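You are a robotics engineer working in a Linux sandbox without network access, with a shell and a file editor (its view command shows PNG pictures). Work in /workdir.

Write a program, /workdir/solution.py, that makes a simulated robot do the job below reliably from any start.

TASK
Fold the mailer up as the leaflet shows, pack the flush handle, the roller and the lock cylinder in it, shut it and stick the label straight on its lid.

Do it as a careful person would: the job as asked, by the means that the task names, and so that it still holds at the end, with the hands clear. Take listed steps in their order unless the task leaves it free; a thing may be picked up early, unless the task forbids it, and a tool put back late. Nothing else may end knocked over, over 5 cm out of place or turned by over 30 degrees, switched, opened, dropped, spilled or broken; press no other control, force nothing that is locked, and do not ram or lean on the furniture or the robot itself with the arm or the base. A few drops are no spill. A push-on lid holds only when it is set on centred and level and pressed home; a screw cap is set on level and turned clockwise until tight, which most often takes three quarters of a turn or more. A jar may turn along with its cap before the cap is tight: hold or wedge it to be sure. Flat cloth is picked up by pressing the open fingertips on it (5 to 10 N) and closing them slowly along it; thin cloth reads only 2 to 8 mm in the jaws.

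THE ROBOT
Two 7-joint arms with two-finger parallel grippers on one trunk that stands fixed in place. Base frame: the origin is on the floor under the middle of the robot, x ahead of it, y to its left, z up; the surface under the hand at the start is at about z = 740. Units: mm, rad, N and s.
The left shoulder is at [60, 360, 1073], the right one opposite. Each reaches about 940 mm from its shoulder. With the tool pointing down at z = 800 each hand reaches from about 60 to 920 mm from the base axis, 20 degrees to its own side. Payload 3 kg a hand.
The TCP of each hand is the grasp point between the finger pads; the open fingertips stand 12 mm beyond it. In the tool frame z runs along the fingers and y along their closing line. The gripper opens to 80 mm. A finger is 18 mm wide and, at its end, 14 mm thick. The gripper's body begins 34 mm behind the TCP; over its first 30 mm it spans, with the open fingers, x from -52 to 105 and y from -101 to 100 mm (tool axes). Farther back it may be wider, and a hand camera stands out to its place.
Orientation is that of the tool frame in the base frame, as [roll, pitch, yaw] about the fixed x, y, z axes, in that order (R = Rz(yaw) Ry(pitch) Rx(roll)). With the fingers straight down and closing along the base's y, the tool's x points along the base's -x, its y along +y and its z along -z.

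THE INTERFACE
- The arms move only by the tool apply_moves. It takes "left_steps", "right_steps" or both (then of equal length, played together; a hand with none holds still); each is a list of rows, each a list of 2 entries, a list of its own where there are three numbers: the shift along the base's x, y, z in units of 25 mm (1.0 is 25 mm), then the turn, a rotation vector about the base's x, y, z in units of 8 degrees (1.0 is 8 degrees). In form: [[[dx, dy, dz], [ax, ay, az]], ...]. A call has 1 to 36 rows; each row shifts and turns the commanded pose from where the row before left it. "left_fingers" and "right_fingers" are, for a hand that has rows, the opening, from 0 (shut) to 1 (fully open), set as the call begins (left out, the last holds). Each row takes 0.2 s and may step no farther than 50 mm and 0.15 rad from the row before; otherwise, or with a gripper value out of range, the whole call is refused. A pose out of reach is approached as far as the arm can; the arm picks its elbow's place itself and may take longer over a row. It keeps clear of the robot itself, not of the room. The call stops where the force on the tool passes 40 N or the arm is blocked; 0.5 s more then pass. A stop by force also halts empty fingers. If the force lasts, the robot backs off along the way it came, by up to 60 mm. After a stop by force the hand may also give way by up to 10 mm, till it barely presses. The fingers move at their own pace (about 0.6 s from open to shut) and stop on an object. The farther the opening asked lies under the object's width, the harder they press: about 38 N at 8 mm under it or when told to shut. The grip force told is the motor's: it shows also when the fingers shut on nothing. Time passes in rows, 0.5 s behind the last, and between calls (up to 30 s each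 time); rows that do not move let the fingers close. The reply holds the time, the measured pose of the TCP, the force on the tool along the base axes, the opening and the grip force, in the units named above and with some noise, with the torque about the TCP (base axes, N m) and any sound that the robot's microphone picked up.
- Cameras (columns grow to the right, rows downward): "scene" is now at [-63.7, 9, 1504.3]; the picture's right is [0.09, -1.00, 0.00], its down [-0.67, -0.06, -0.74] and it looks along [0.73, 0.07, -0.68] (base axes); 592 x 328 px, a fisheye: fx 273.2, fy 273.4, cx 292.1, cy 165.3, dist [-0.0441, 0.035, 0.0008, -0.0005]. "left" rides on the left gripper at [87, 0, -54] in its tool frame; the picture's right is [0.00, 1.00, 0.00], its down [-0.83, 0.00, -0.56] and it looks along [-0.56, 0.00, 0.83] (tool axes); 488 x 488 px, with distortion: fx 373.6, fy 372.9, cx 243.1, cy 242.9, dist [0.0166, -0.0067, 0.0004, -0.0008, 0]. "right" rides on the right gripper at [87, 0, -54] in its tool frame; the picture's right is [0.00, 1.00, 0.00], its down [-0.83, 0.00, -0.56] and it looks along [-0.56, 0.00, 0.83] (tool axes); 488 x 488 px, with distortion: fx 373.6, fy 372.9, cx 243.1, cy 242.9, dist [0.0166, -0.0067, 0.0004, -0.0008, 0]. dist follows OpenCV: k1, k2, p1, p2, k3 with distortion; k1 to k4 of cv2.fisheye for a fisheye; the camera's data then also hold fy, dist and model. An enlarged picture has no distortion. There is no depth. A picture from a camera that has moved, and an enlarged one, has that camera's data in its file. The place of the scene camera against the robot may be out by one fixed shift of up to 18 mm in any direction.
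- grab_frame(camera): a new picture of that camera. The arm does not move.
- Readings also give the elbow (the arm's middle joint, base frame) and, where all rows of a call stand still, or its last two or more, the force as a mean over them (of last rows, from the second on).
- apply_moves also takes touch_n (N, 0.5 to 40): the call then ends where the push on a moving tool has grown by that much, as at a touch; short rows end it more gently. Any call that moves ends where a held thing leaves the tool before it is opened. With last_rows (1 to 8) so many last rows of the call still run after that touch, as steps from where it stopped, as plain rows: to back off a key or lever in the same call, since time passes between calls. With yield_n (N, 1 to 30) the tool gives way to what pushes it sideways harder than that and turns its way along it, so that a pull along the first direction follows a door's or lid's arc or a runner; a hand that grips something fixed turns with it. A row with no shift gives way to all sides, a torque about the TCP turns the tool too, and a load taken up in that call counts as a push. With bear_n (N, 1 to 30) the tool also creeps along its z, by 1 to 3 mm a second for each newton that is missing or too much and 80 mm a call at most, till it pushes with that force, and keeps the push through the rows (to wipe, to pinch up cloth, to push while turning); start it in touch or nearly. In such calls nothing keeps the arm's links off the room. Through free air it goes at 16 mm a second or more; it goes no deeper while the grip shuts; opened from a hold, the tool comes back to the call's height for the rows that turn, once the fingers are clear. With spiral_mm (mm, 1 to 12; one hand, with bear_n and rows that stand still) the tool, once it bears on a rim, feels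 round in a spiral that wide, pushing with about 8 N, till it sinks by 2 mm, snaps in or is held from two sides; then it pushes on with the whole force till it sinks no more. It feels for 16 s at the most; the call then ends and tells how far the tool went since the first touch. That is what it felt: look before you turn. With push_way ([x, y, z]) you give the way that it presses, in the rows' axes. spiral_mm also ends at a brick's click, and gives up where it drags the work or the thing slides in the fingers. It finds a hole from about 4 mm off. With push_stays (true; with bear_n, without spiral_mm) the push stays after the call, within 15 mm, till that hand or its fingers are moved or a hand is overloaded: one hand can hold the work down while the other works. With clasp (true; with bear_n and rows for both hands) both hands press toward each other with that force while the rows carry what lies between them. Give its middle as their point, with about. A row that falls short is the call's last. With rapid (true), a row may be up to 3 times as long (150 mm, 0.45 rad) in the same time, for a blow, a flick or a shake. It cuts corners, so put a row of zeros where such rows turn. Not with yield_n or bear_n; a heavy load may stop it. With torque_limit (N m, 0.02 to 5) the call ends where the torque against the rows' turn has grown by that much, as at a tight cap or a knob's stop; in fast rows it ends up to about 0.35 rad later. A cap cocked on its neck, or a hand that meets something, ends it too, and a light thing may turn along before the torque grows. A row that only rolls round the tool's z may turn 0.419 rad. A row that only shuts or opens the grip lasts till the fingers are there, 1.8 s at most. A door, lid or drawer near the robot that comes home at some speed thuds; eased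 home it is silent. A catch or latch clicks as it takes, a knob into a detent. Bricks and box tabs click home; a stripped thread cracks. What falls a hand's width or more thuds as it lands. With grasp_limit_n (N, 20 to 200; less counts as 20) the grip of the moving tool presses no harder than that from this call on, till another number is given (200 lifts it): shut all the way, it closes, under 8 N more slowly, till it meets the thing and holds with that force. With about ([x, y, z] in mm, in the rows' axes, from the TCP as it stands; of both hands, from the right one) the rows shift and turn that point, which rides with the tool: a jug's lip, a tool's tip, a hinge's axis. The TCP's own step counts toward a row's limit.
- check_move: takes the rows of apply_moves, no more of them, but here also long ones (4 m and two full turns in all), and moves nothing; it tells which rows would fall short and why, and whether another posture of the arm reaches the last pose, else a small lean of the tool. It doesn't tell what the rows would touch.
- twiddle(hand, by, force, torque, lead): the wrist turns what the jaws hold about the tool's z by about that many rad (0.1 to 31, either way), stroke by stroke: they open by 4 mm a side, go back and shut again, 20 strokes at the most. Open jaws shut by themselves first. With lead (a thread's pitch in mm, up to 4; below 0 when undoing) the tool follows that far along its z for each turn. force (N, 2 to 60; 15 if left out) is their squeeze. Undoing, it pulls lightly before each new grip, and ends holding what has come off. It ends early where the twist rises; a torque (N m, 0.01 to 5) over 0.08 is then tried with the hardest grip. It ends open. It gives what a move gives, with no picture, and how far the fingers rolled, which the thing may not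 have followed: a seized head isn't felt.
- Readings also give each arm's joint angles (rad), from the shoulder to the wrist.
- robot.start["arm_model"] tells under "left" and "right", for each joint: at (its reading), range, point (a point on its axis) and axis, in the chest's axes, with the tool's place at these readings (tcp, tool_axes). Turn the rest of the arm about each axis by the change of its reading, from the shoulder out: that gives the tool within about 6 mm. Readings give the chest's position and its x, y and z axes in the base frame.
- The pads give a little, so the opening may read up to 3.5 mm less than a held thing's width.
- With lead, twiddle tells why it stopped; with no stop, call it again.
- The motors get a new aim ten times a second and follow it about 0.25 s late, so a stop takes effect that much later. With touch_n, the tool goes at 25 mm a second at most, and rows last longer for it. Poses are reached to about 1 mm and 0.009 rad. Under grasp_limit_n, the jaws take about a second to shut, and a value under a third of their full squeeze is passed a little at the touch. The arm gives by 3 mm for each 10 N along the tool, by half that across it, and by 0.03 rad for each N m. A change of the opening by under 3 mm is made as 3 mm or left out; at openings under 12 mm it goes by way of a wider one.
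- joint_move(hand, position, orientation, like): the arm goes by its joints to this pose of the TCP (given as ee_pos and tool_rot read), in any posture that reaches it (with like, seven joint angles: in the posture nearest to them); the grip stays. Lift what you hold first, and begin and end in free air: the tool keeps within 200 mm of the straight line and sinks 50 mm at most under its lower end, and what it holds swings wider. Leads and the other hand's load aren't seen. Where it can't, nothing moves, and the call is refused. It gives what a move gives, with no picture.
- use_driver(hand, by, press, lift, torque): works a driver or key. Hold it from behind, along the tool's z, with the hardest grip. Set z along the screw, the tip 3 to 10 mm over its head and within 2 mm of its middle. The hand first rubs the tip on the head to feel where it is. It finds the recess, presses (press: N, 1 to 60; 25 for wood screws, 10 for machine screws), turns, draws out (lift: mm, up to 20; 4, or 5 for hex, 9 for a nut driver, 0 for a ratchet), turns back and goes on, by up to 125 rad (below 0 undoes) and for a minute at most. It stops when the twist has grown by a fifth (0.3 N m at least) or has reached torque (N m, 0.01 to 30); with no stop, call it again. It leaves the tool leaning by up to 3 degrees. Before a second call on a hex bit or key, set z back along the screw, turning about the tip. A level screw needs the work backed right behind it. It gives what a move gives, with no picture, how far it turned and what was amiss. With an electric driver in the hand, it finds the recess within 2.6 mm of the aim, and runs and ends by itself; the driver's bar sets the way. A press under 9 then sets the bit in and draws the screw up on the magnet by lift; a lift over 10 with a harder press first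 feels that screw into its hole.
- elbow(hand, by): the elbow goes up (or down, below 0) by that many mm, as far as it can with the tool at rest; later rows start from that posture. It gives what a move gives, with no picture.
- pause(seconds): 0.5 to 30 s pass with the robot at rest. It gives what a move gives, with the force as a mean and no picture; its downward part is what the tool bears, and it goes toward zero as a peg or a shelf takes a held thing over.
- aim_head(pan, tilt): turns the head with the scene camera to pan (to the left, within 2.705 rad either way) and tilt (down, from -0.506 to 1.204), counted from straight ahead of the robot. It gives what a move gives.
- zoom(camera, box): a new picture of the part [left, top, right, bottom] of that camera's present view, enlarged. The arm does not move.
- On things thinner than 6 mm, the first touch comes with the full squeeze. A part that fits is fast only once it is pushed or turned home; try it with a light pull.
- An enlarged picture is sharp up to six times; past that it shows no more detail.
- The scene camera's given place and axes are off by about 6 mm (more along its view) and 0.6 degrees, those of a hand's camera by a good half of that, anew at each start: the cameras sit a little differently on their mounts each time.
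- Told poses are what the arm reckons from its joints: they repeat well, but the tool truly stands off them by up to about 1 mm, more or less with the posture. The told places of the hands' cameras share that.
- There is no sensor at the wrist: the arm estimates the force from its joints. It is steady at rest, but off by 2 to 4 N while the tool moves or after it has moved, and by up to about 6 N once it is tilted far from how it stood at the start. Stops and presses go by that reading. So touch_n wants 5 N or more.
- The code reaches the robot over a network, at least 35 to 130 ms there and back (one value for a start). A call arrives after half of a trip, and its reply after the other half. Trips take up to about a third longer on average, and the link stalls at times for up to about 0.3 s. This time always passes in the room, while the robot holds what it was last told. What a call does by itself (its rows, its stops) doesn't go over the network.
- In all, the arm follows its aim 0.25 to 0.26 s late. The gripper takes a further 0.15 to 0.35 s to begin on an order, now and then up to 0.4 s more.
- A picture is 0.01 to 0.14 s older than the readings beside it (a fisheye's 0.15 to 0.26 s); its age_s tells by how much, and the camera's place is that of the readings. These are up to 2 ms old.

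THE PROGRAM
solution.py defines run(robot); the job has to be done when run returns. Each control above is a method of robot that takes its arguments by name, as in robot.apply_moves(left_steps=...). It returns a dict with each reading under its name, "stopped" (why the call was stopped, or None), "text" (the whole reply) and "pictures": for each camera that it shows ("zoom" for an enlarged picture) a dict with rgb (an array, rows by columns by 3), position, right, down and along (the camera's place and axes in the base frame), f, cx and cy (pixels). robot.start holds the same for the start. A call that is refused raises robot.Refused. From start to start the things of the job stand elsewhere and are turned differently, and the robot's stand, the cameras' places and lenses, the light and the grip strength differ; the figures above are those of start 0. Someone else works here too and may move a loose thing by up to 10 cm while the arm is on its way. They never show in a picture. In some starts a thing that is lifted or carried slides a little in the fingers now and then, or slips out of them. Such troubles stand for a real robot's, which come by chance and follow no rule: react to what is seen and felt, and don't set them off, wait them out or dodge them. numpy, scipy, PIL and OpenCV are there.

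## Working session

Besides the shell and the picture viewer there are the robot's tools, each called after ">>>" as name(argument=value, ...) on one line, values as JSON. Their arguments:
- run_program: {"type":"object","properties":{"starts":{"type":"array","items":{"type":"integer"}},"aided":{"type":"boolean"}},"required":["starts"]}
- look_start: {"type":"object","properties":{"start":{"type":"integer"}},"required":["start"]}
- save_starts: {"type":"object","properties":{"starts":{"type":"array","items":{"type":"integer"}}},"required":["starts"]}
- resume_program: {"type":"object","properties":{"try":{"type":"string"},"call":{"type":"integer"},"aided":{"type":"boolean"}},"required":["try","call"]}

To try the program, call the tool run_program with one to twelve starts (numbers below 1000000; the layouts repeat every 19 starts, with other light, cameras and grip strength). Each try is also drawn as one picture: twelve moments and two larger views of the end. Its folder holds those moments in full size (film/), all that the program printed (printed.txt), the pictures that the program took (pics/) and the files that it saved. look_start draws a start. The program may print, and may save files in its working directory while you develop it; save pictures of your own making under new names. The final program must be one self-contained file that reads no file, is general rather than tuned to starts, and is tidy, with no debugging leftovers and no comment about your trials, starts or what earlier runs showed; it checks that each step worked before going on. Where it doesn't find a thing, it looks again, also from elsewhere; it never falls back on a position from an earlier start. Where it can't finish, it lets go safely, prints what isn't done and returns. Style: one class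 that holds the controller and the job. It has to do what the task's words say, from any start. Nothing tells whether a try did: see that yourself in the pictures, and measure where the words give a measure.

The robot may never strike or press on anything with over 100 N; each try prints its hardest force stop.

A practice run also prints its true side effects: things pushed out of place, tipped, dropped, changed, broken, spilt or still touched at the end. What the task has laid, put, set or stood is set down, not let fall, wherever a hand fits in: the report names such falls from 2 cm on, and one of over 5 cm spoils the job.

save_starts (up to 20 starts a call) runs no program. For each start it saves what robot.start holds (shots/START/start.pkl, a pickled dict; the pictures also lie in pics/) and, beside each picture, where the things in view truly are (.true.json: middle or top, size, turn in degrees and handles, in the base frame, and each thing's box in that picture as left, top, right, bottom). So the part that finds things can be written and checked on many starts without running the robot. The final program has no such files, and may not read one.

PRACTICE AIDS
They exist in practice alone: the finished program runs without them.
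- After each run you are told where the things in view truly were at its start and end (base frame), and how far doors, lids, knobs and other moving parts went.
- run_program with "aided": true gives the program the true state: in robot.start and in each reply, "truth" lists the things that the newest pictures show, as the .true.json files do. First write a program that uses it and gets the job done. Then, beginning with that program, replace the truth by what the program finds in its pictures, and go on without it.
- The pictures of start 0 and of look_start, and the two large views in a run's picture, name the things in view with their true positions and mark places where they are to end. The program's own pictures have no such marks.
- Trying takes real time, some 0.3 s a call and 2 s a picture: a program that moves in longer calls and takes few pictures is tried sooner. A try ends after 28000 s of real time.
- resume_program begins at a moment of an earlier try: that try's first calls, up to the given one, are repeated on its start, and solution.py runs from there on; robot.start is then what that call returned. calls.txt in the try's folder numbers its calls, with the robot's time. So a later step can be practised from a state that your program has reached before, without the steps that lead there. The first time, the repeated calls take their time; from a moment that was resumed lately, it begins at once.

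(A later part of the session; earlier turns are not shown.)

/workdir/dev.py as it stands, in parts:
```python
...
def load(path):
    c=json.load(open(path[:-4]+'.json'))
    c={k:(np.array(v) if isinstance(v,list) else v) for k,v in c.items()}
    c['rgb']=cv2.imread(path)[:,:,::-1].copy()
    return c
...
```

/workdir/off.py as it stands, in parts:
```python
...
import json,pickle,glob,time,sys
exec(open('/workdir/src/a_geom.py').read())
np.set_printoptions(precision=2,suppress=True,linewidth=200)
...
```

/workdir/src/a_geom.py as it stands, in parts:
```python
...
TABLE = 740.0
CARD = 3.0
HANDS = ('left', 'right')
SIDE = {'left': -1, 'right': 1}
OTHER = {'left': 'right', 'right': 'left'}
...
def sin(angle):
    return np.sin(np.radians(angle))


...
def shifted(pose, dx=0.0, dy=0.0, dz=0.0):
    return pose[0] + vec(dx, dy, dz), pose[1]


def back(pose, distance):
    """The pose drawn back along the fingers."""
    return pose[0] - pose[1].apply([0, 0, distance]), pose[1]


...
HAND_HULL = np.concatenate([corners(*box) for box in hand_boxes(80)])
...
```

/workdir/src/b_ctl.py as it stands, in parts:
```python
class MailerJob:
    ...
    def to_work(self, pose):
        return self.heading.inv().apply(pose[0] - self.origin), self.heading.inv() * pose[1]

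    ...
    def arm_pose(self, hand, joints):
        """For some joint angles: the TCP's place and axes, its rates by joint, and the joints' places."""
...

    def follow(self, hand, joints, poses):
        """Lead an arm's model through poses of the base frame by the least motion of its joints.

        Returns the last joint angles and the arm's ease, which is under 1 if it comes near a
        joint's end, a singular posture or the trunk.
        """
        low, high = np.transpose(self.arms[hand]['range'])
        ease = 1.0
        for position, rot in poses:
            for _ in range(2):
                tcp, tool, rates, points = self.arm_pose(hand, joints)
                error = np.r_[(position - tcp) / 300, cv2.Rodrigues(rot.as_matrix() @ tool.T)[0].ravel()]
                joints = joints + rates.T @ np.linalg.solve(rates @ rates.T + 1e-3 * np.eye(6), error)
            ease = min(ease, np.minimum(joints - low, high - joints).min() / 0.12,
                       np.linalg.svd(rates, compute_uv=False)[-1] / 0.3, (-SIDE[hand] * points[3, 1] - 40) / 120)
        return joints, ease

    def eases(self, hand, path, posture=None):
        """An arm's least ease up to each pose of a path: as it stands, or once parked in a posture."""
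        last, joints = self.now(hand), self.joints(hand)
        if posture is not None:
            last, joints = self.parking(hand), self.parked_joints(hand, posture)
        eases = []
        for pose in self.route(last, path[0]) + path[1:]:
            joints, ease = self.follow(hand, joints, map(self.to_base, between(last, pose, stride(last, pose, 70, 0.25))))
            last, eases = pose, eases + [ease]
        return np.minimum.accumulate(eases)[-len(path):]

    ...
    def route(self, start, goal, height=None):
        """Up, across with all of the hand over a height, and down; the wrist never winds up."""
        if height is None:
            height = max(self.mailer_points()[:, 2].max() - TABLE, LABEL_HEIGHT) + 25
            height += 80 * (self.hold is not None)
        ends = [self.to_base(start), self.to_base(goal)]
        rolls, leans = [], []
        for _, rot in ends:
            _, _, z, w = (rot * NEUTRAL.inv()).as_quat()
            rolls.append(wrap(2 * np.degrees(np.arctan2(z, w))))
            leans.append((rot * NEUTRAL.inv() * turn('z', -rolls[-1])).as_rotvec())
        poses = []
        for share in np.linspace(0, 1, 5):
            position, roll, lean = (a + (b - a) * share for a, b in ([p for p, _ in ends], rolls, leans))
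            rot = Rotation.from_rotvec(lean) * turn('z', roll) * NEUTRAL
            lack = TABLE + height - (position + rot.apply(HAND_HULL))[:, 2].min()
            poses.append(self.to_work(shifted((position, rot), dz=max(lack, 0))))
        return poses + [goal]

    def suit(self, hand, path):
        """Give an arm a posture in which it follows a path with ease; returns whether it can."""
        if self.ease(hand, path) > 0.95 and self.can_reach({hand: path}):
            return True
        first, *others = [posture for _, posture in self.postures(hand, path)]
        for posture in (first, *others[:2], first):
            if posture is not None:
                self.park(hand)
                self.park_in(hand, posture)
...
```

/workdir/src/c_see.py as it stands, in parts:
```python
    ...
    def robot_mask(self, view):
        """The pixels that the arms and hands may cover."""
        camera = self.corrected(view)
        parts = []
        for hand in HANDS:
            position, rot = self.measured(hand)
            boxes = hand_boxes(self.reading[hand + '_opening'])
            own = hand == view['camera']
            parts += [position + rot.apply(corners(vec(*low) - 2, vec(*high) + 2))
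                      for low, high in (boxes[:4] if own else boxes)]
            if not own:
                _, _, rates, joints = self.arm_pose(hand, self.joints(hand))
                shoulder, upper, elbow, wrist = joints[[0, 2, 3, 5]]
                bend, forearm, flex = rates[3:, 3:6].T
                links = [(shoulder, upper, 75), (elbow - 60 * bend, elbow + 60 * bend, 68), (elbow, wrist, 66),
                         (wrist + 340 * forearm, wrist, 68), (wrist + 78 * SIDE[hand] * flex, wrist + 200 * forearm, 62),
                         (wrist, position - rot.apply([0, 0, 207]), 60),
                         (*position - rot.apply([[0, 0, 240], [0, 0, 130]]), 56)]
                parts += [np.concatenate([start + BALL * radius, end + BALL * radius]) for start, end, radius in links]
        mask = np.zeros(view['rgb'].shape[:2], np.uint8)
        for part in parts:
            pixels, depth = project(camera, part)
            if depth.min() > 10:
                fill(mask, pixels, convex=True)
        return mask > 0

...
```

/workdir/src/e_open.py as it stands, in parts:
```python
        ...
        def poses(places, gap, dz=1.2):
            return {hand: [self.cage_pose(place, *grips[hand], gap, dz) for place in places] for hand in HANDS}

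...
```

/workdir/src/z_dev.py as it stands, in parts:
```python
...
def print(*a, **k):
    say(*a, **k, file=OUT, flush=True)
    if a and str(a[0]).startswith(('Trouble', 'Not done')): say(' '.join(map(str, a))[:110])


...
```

```bash
cd /workdir; cat mock.py; cat t.py; nproc; cat b1.py
```

```text
# kinematic mock: python3 mock.py LAYOUT  (log in /tmp/mock/N/log.txt)
import os,pickle,json,sys
K=int(sys.argv[1]); os.makedirs('/tmp/mock/%d'%K,exist_ok=True); os.chdir('/tmp/mock/%d'%K)
exec(compile(open('/workdir/solution.py').read(),'solution.py','exec'))
cv2.setNumThreads(1)
def frames():
    f=sys._getframe()
    while f: yield f; f=f.f_back
def job(): return next(v for f in frames() for v in f.f_locals.values() if isinstance(v,MailerJob))
class Mock:
    class Refused(Exception): pass
    def __init__(s):
        s.start=pickle.load(open('/workdir/shots/%d/start.pkl'%K,'rb')); s.r={k:v for k,v in s.start.items() if k not in('pictures','truth')}; s.r.update(stopped=None,text='')
        T={}
        for c in ('left','right','scene'): T.update({t['name']:t for t in json.load(open(f'/workdir/shots/{K}/pics/000_{c}.true.json'))['things']})
        P=lambda n: vec(*T[n]['centre'][:2],T[n]['yaw'])
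        s.things={n:P(n) if n in T else vec(500,200,0) for n in ITEMS}; s.label=P('label') if 'label' in T else vec(609,-498,-80); s.m=P('mailer'); s.stuck=False
        s.edge=EDGES[K]; s.seam=SEAMS[K]; s.cam=dict(s.start['pictures']['scene'])
    def pose(s,h): return np.array(s.r[h+'_ee_pos']),Rotation.from_euler('xyz',s.r[h+'_tool_rot'])
    def apply_moves(s,**k):
        j=job(); names=[f.f_code.co_name for f in frames()]; s.r['text']='heard: click' if 'bear_n' in k else ''
        for h in HANDS:
            p,R=s.pose(h); poses=[]
            assert len(k.get(h+'_steps',[]))<=36
            for d,a in k.get(h+'_steps',[]):
                assert np.linalg.norm(d)<=2.001 and np.linalg.norm(a)*8<=8.6,(d,a)
                if np.any(d) or np.any(a): p=p+25*np.array(d); R=Rotation.from_rotvec(8*np.array(a),degrees=True)*R; poses.append((p,R))
            if poses:
                q,e=j.follow(h,vec(*s.r[h+'_joint angles']),poses); s.r[h+'_joint angles']=q
                if e<0.5: print('   EASE %s %.2f'%(h,e),q,where())
            s.r[h+'_ee_pos']=p; s.r[h+'_tool_rot']=R.as_euler('xyz')
            if h+'_fingers' in k:
                assert 0<=k[h+'_fingers']<=1
                s.r[h+'_opening']=max(80*k[h+'_fingers'],GRIPS[next(f for f in frames() if f.f_code.co_name=='pick').f_locals['name']][0] if 'pick' in names else 2.5)
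        s.r['time']+=0.2*len(k.get('left_steps') or k.get('right_steps'))+0.6
        if 'lay_label' in names: s.stuck=True
        for f in frames():
            if f.f_code.co_name=='set_aside' and 'set_down' in names: s.things[f.f_locals['name']]=f.f_locals['spot']
            if f.f_code.co_name=='pack' and 'set_down' in names:
                n=f.f_locals['name']; s.things[n]=vec(*j.placed(vec(*BERTHS[n][0])+(20*(n=='flush handle'),0,0),j.mailer_place())[:2],j.state['yaw']+90*(n=='roller'))
        return dict(s.r)
    def aim_head(s,pan,tilt):
        R=Rotation.from_euler('yz',[tilt,pan]); s.cam.update(along=R.apply([1,0,0]),right=R.apply([0,-1,0]),down=R.apply([0,0,-1])); return dict(s.r)
    def joint_move(s,hand,position,orientation,like):
        s.r.update({hand+'_ee_pos':position,hand+'_tool_rot':orientation,hand+'_joint angles':like}); s.r['time']+=3; return dict(s.r)
    def check_move(s,**k): return {'text':''}
    def render(s,c):
        j=job(); c={**c,'axes':np.stack([c['right'],c['down'],c['along']],1)}; im=np.full(c['rgb'].shape,60,np.uint8)
        def poly(P,col):
            p,d=project(c,P)
            if d.min()>5: cv2.fillConvexPoly(im,cv2.convexHull(np.round(np.clip(p,-1e4,1e4)*16).astype(np.int32)),col,cv2.LINE_AA,4)
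        for x in range(s.edge,s.edge+480,40):
            for y in range(s.seam-1200,s.seam,40): poly(corners((x,y,740),(x+41,y+41,740)),(160,147,125))
        st=dict(j.state) if j.backdrop else {**j.state,**dict(zip(('x','y','yaw'),s.m))}
        F=panel_frames(st)
        for n in PANELS: poly(np.concatenate([panel_points(F,n,PANELS[n][3],f) for f in (1,-1)]),(176,143,106))
        if c.get('camera')=='scene' or 'dist' not in c:
            rows=j.flutes_in_sight(vec(*c['position']),F); a,b=(project(c,rim_points(F,0,RIM_OUTS[:,::-1]*(1,-1)*k))[0][rows] for k in (-2.5,2.5))
            for u,v in zip(a,b): cv2.line(im,tuple(np.round(u*16).astype(int).tolist()),tuple(np.round(v*16).astype(int).tolist()),(88,71,53),2,cv2.LINE_AA,4)
        if st['lid']<60:
          for n,col in zip(ITEMS,((30,30,30),(225,110,45),(200,160,50))):
            x,y,z=ITEMS[n]; poly(j.placed(corners((-x/2,-y/2,0),(x/2,y/2,z)),s.things[n]),col)
        L,z=(vec(st['x'],st['y']-12,st['yaw']),61) if s.stuck else (s.label,75)
        poly(j.placed(corners((-60,-21,0),(60,97,74)),s.label),(50,52,58)); poly(j.placed(corners((-38,-45,z),(38,45,z)),L),(235,230,230)); poly(j.placed(corners((-38,31,z),(38,45,z)),L),(60,60,150))
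        c['rgb']=im; return c
    def grab_frame(s,camera):
        c=dict(s.start['pictures'][camera]) if camera!='scene' else dict(s.cam)
        if camera!='scene':
            p,R=s.pose(camera); c.update(position=p+R.apply([87,0,-54]),right=R.apply([0,1,0]),down=R.apply([-.829,0,-.559]),along=R.apply([-.559,0,.829]))
        return {'pictures':{camera:s.render(c)}}
    def zoom(s,camera,box):
        c=dict(s.cam); c.pop('dist'); c.pop('model'); c.pop('fy')
        b=(np.array(box).reshape(2,2)-(c['cx'],c['cy']))/c['f']; t=np.tan(np.linalg.norm(b,axis=1))/np.linalg.norm(b,axis=1); b=b*t[:,None]
        f=592/(b[1]-b[0]).max(); m=b.mean(0); c.update(f=f,cx=296-f*m[0],cy=296-f*m[1],rgb=np.zeros((592,592,3),np.uint8))
        return {'pictures':{'zoom':s.render(c)}}
EDGES,SEAMS=json.load(open('/workdir/edges.json'))
run(Mock())
from off import *
def calls(p):
    f=open(p,'rb')
    try:
        while True: yield pickle.load(f)
    except EOFError: return
if __name__=='__main__':
  for k in (0,1,4,5):
    st=pickle.load(open(f'shots/{k}/start.pkl','rb')); o=new(st); o.arms=st['arm_model']; o.chest=vec(*st['chest position'])
    prev=st
    print('start',k)
    for n,name,a,r,w in calls(f'runs/089_start{k}/calls.pkl'):
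        if name=='apply_moves':
            for h in HANDS:
                steps=a[h+'_steps']
                if np.abs(np.array(steps)).sum()<0.1: continue
                o.reading=prev; p,R=o.measured(h); poses=[]
                for d,t in steps: p=p+25*np.array(d); R=Rotation.from_rotvec(8*np.array(t),degrees=True)*R; poses.append((p,R))
                q,e=o.follow(h,vec(*prev[h+'_joint angles']),poses); qt=vec(*r[h+'_joint angles'])
                if np.abs(q-qt).max()>0.12: print(n,h[0],np.round(prev[h+'_joint angles'],1),'->',qt.round(1),'pred',q.round(1),'e %.2f'%e,'dt %.1f/%.1f'%(r['time']-prev['time'],len(steps)*.2+.6))
        prev=r
def seen(run):
    files=[f for f in sorted(glob.glob(f'runs/{run}/pics/*.png')) if '/000_' not in f]
    S=list(calls(f'runs/{run}/seen.pkl'))
    for s,f in zip(S[::-1],files[::-1]): s['file']=f
    return S
def restore(s,run=None,ck=None):
    o=new(s['reading'])
    if ck: o.__dict__.update(pickle.load(open(f'runs/{run}/ck_{ck}.pkl','rb')))
    o.state=dict(s['state']); o.items=dict(s['items']); o.locked=s['locked']; o.label=s['label']; o.table_tint=s['tint']; o.table_light=s['light']
    v=dict(s['view']); v['rgb']=cv2.imread(s['file'])[:,:,::-1].copy(); o.work_on_mailer()
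    return o,o.prepare(v,v['camera'])
2
from t import *
a=ARMS['left']; print(np.round(a['range'],2).T); 
for k in range(12):
    st=pickle.load(open(f'shots/{k}/start.pkl','rb')); o=new(st); o.arms=st['arm_model']; o.chest=vec(*st['chest position'])
    last=None
    for n,name,a,r,w in calls(f'runs/090_start{k}/calls.pkl'):
        t=r['text']
        if "robot's body" in t:
            h='left' if 'left hand out' in t or '(left hand)' in t else 'right'
            q=vec(*r[h+'_joint angles'])
            if last is not None and np.abs(q-last).max()<0.15: continue
            last=q
            tcp,tool,rates,pts=o.arm_pose(h,q); S=pts[1]
            W7=tcp-tool[:,2]*207
            print(k,n,h[0],q.round(2),'tcp',tcp.round(),'E',pts[3].round(),'W',pts[5].round(),'dW %.0f dW7 %.0f'%(np.linalg.norm(pts[5]-S),np.linalg.norm(W7-S)), 'cam',tool[:,0].round(1), 'STOP' if r['stopped'] else '')
print(pts.round())
```

```bash
cd /workdir; for k in 0 1 2 3 4 5 6 7 8 9 10 11; do echo "$k $(grep edge runs/090_start$k/log.txt | head -1)"; done; python3 - <<'E'
import pickle
d=pickle.load(open('shots/0/start.pkl','rb'))
import numpy as np
for h in ('left',):
    a=d['arm_model'][h]
    for k,v in a.items(): print(k,np.round(v,3).tolist())
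E
```

```text
0   edge 228.0 start [ 426.2  -70.9 -111.9] stage [392.  40. -90.] work [432. -20. -90.] 8
1   edge 228.0 start [397.  -66.6 -52.3] stage [412.  20. -90.] work [412.  20. -90.] 13
2   edge 328.0 start [ 442.3 -182.   -80.3] stage [472. -50. -90.] work [472. -30. -90.] 8
3   edge 276.0 start [476.8 -72.5 132.8] stage [470. -20. 290.] work [470. -20. -90.] 39
4   edge 228.0 start [ 330.8 -131.3  -94.3] stage [ 472.  -60. -100.] work [472. -10. -90.] 9
5   edge 224.0 start [ 345.2  -52.8 -109.1] stage [418.  20. -90.] work [458.   0. -90.] 7
6   edge 276.0 start [ 401.6 -124.2  -78. ] stage [410. -50. -90.] work [410. -30. -90.] 5
7   edge 376.0 start [567.9 108.3 161.8] stage [460.  20. 270.] work [460.  20. -90.] 23
8   edge 276.0 start [ 392.6 -132.2 -101.2] stage [460. -60. -90.] work [460. -30. -90.] 7
9   edge 228.0 start [ 395.9 -151.2  -77.4] stage [ 422. -110. -100.] work [422. -50. -90.] 9
10   edge 328.0 start [ 532.6 -123.7  -85.9] stage [ 532.6 -123.7  -85.9] work [472. -30. -90.] 1
11   edge 228.0 start [308.7 -60.5 -88.5] stage [402. -60. -90.] work [442. -20. -90.] 6
at [0.257, 0.005, 0.09, 2.317, -0.001, 0.818, 0.346]
range [[-2.862, 2.862], [-1.728, 1.728], [-2.862, 2.862], [0.105, 3.037], [-2.862, 2.862], [-0.576, 3.124], [-3.648, 2.077]]
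point [[60.0, 360.0, 0.0], [60.0, 360.0, 0.0], [61.7, 359.6, 316.0], [139.2, 331.5, 315.6], [455.9, 216.8, 113.5], [455.9, 216.8, 113.5], [538.6, 186.8, 6.5]]
axis [[0.0, 0.0, -1.0], [0.255, 0.967, 0.0], [-0.005, 0.001, -1.0], [0.34, 0.94, -0.0], [-0.687, 0.249, 0.683], [0.341, 0.94, 0.0], [-0.0, -0.0, 1.0]]Traceback (most recent call last):
  File "<stdin>", line 6, in <module>
    return _wrapfunc(a, 'round', decimals=decimals, out=out)
    return _wrapit(obj, method, *args, **kwds)
    result = getattr(arr, method)(*args, **kwds)
numpy._core._exceptions._UFuncOutputCastingError: Cannot cast ufunc 'multiply' output from dtype('float64') to dtype('bool') with casting rule 'same_kind'
```

```bash
cd /workdir; python3 - <<'E'
import json,numpy as np
E,S=json.load(open('edges.json'))
for K in range(19):
    T={}
    for c in ('left','right','scene'): T.update({t['name']:t for t in json.load(open(f'shots/{K}/pics/000_{c}.true.json'))['things']})
    out=[]
    for n in ('flush handle','roller','lock cylinder'):
        if n not in T: out.append('?'); continue
        c=np.array(T[n]['centre'][:2]); d=c-(60,360); rad=np.degrees(np.arctan2(d[1],d[0]))
        out.append('%s (%d,%d) d%d a%d'%(n[:2],*c,np.linalg.norm(d),abs((T[n]['yaw']-rad+90)%180-90)))
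    print(K,'edge',E[K],'seam',S[K],'m',np.round(T['mailer']['centre'][:2]),round(T['mailer']['yaw']),' | '.join(out), 'label', np.round(T['label']['centre'][:2]) if 'label' in T else '?')
E
grep -h aside runs/090_start*/log.txt | grep -v " < " | cut -c1-100
```

```text
0 edge 220 seam 396 m [426. -71.] -112 fl (552,188) d521 a15 | ro (304,232) d275 a86 | lo (402,248) d359 a66 label [ 359. -407.]
1 edge 228 seam 368 m [396. -66.] -52 fl (277,243) d246 a84 | ro (629,297) d572 a48 | lo (359,152) d364 a66 label [ 480. -371.]
2 edge 356 seam 320 m [ 442. -182.] -80 fl (578,88) d585 a60 | ro (395,200) d371 a4 | lo (509,224) d469 a52 label [ 644. -455.]
3 edge 280 seam 380 m [476. -72.] 133 fl (442,304) d386 a43 | ro (335,265) d290 a64 | lo (551,308) d493 a59 label [ 354. -407.]
4 edge 216 seam 296 m [ 330. -131.] -94 fl (569,74) d583 a39 | ro (312,189) d304 a56 | lo (478,169) d459 a79 label [ 499. -428.]
5 edge 228 seam 416 m [345. -52.] -109 fl (593,179) d562 a13 | ro (427,229) d389 a7 | lo (317,222) d291 a88 label [ 473. -422.]
6 edge 280 seam 280 m [ 402. -124.] -78 fl (366,139) d377 a34 | ro (604,125) d592 a77 | lo (514,182) d487 a62 label [ 478. -473.]
7 edge 364 seam 444 m [569. 109.] 162 fl (752,292) d695 a16 | ro (483,333) d423 a70 | lo (568,284) d513 a51 label [ 602. -318.]
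8 edge 268 seam 288 m [ 393. -132.] -101 fl (630,128) d615 a84 | ro (360,135) d375 a82 | lo (544,58) d570 a45 label [ 609. -498.]
9 edge 220 seam 228 m [ 395. -151.] -77 fl (588,89) d593 a65 | ro (361,120) d384 a58 | lo (462,160) d449 a83 label [ 399. -534.]
10 edge 312 seam 280 m [ 531. -124.] -86 fl (750,133) d726 a67 | ro (375,151) d378 a23 | lo (467,181) d444 a22 label [ 656. -441.]
11 edge 216 seam 288 m [307. -61.] -88 fl (575,85) d583 a17 | ro (379,183) d364 a63 | lo (470,156) d457 a45 label [ 414. -530.]
12 edge 236 seam 380 m [455.  38.] 170 fl (520,229) d478 a69 | ro (632,228) d587 a5 | lo (430,285) d377 a70 label [ 429. -385.]
13 edge 288 seam 396 m [434.  32.] -126 fl (716,241) d666 a25 | ro (340,270) d294 a47 | lo (427,263) d379 a65 label [ 405. -416.]
14 edge 240 seam 296 m [ 374. -122.] -94 fl (553,147) d537 a73 | ro (328,180) d322 a78 | lo (436,212) d404 a34 label [ 406. -482.]
15 edge 392 seam 408 m [ 536. -101.] -111 fl (775,125) d752 a78 | ro (463,246) d418 a63 | lo (570,289) d514 a45 label [ 575. -399.]
16 edge 228 seam 292 m [ 335. -154.] -103 fl (488,114) d493 a44 | ro (294,173) d299 a10 | lo (455,220) d419 a24 label [ 405. -501.]
17 edge 236 seam 352 m [ 392. -113.] -82 fl (463,198) d434 a78 | ro (356,238) d320 a13 | lo (331,166) d333 a50 label [ 481. -429.]
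18 edge 336 seam 360 m [516. -83.] -71 fl (670,201) d630 a41 | ro (457,225) d419 a55 | lo (528,199) d494 a84 label [ 619. -436.]
  [25] aside flush handle [553.  185.2 176.3] [548. 280. 150.]
  [39] aside lock cylinder [406.9 245.1  95.5] [608. 355.   0.]
  [67] aside roller [312.3 230.3  57.1] [708. 325.  60.]
  [25] aside lock cylinder [362.5 150.1  79.8] [508. 305.  90.]
  [25] aside lock cylinder [469.9 179.5 134.3] [568. 255.   0.]
  [39] aside roller [375.1 143.8 123.2] [368. 195.  60.]
  [25] aside flush handle [575.7  83.3 134.2] [688. 190. 120.]
  [40] aside lock cylinder [472.9 155.2 108. ] [548. 250.   0.]
  [56] aside roller [382.8 183.2  87.2] [748. 205. 120.]
  [25] aside flush handle [578.5  86.   92.6] [688. 225. 120.]
  [40] aside roller [395.3 201.1 150. ] [368. 195.  60.]
  [56] aside lock cylinder [513.  222.6 111.6] [568. 240. 150.]
  [29] aside flush handle [444.8 301.6  34.9] [656. 295.  90.]
  [44] aside roller [336.  259.1  95.2] [736. 325.  90.]
  [66] aside roller [336.  259.1  95.7] [736. 325.  90.]
  [84] aside roller [335.9 259.1  95.6] [736. 325.  90.]
  [105] aside roller [335.9 259.   95.5] [736. 325.  90.]
  [25] aside flush handle [569.7  71.6 110.6] [708. 215. 120.]
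  [41] aside lock cylinder [481.8 166.9  76.4] [588. 260.   0.]
  [25] aside flush handle [591.  178.  175.8] [604. 270.   0.]
  [39] aside roller [424.3 230.2 153.3] [704. 315. 120.]
  [55] aside lock cylinder [318.7 221.3  59.7] [484. 360.   0.]
  [25] aside lock cylinder [517.  180.6  98.9] [516. 240.   0.]
  [39] aside roller [600.9 123.3  52.6] [656. 180. 120.]
  [53] aside flush handle [365.5 137.5  -0.1] [716. 225. 120.]
  [25] aside lock cylinder [570.4 284.4 118.9] [596. 335.  30.]
  [39] aside roller [488.  333.1  66.6] [456. 365.   0.]
  [25] aside flush handle [627.3 126.5  61.4] [696. 195. 120.]
  [41] aside lock cylinder [544.5  57.6 102.2] [556. 255.   0.]
  [57] aside roller [354.9 131.5  59.9] [316. 120.  60.]
  [25] aside flush handle [590.1  86.1  37.9] [668. 160. 120.]
  [41] aside roller [359.5 120.6  19.4] [268.  85.  60.]
  [57] aside lock cylinder [467.  157.8  68.9] [748. 205.   0.]
```

```bash
cd /workdir; cp -r src src_v2; python3 - <<'E'
import re
p='src/b_ctl.py'; s=open(p).read()
old=s[s.index("    def follow(self"):s.index("    def eases(self")]
new='''    def follow(self, hand, joints, poses):
        """Lead an arm's model through poses of the base frame by the least motion of its joints.

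        Returns the last joint angles and the arm's ease, which is under 1 if it comes near a
        joint's end, a singular posture, itself or the trunk.
        """
        low, high = np.transpose(self.arms[hand]['range'])
        ease = 1.0
        for position, rot in poses:
            for tries_left in range(4, -1, -1):
                tcp, tool, rates, points = self.arm_pose(hand, joints)
                error = np.r_[(position - tcp) / 300, cv2.Rodrigues(rot.as_matrix() @ tool.T)[0].ravel()]
                if error @ error < 1e-4 or not tries_left:
                    break
                joints = joints + rates.T @ np.linalg.solve(rates @ rates.T + 1e-3 * np.eye(6), error)
            fold = high[3] - 0.22 * min(np.sin(joints[4]), 0) ** 2 - joints[3]
            ease = min(ease, min(*(joints - low), *(high - joints), fold) / 0.12,
                       np.linalg.svd(rates, compute_uv=False)[-1] / 0.3, (-SIDE[hand] * points[3, 1] - 40) / 120)
        return joints, ease

'''
s=s.replace(old,new)
old='''            lack = TABLE + height - (position + rot.apply(HAND_HULL))[:, 2].min()
            poses.append(self.to_work(shifted((position, rot), dz=max(lack, 0))))
        return poses + [goal]
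'''
new='''            lack = TABLE + height - (position + rot.apply(HAND_HULL))[:, 2].min()
            poses.append(self.to_work(self.uncramped(shifted((position, rot), dz=max(lack, 0)))))
        return poses + [goal]

    def uncramped(self, pose):
        """A pose of the base frame, moved outward if its wrist is too near a shoulder."""
        wrist = back(pose, WRIST)[0] - self.chest
        reach = wrist - np.multiply(self.arms['left']['point'][0], (1, np.sign(wrist[1]), 1))
        level = np.linalg.norm(reach[:2])
        lack = max(np.sqrt(max(340 ** 2 - reach[2] ** 2, 0)) - level, 0)
        return shifted(pose, *(reach[:2] * lack / level))
'''
assert old in s
s=s.replace(old,new); open(p,'w').write(s)
p='src/a_geom.py'; s=open(p).read()
s=s.replace("CARD = 3.0\n","CARD = 3.0\nWRIST = 207.0\n"); open(p,'w').write(s)
p='src/c_see.py'; s=open(p).read()
s=s.replace("position - rot.apply([0, 0, 207])","position - rot.apply([0, 0, WRIST])"); open(p,'w').write(s)
E
cat off.py | head -30; cat b4.py | head -50
```

```text
# offline harness
import json,pickle,glob,time,sys
exec(open('/workdir/src/a_geom.py').read())
np.set_printoptions(precision=2,suppress=True,linewidth=200)
exec(''.join(open(f).read() for f in sorted(glob.glob('/workdir/src/[b-g]_*.py'))))
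ARMS=pickle.load(open('/workdir/shots/8/start.pkl','rb'))['arm_model']
class Off(MailerJob):
    def __init__(s): s.work_in(0,0,-90)
from dev import load
def measured(s,h): return np.array(s.reading[h+'_ee_pos']), Rotation.from_euler('xyz',s.reading[h+'_tool_rot'])
Off.measured=measured
def new(reading=None):
    o=Off(); o.arms=ARMS; o.chest=vec(0,0,1073); o.reading=reading; o.table_tint={}; o.table_light={}; o.items={}
    o.state={'x':450.,'y':0.,'yaw':-90.,**{n:0. for n in CREASES},**{(c,i):0. for c in ('scene',)+HANDS for i in range(6)}}
    return o
def shot(k):
    st=pickle.load(open(f'/workdir/shots/{k}/start.pkl','rb')); o=new(st)
    T={}
    for c in ('left','right','scene'): T.update({t['name']:t for t in json.load(open(f'/workdir/shots/{k}/pics/000_{c}.true.json'))['things']})
    return o,T
def overlay(o,v):
    im=v['rgb'][:,:,::-1].copy(); cam=o.corrected(v); F=panel_frames(o.state)
    im[v['hidden']]=(im[v['hidden']]*0.6).astype(np.uint8)
    for n in PANELS:
        p,d=project(cam,panel_points(F,n,PANELS[n][3]))
        if d.min()>10: cv2.polylines(im,[np.round(p*16).astype(np.int32)],True,(255,80,0),1,cv2.LINE_AA,4)
    return im
from t import *
ims=[]
for run,f,name in (('090_start4','506','flush handle'),('090_start0','052','lock cylinder'),('090_start9','077','lock cylinder'),('090_start0','090','roller')):
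    S=[s for s in seen(run) if s['file'].split('/')[-1]>=f and s['view']['camera']=='left'][0]
    o,v=restore(S); t=S['truth'][name]; L,W,H=ITEMS[name]
    im=v['rgb'][:,:,::-1].copy()
    P=project(o.corrected(v),o.placed(corners((-L/2,-W/2,0),(L/2,W/2,H)),(*t['centre'][:2],t['yaw'])))[0]
    for p in P: cv2.circle(im,(int(p[0]),int(p[1])),2,(255,0,0),-1)
    m=cv2.cvtColor(np.uint8(255*o.looks_like(v,name)),cv2.COLOR_GRAY2BGR); m[v['hidden'],0]=128
    c=P.mean(0).astype(int).clip(130,358)
    ims.append(np.vstack([x[c[1]-130:c[1]+130,c[0]-130:c[0]+130] for x in (im,m)]))
cv2.imwrite('v/a.png',np.hstack(ims))
```

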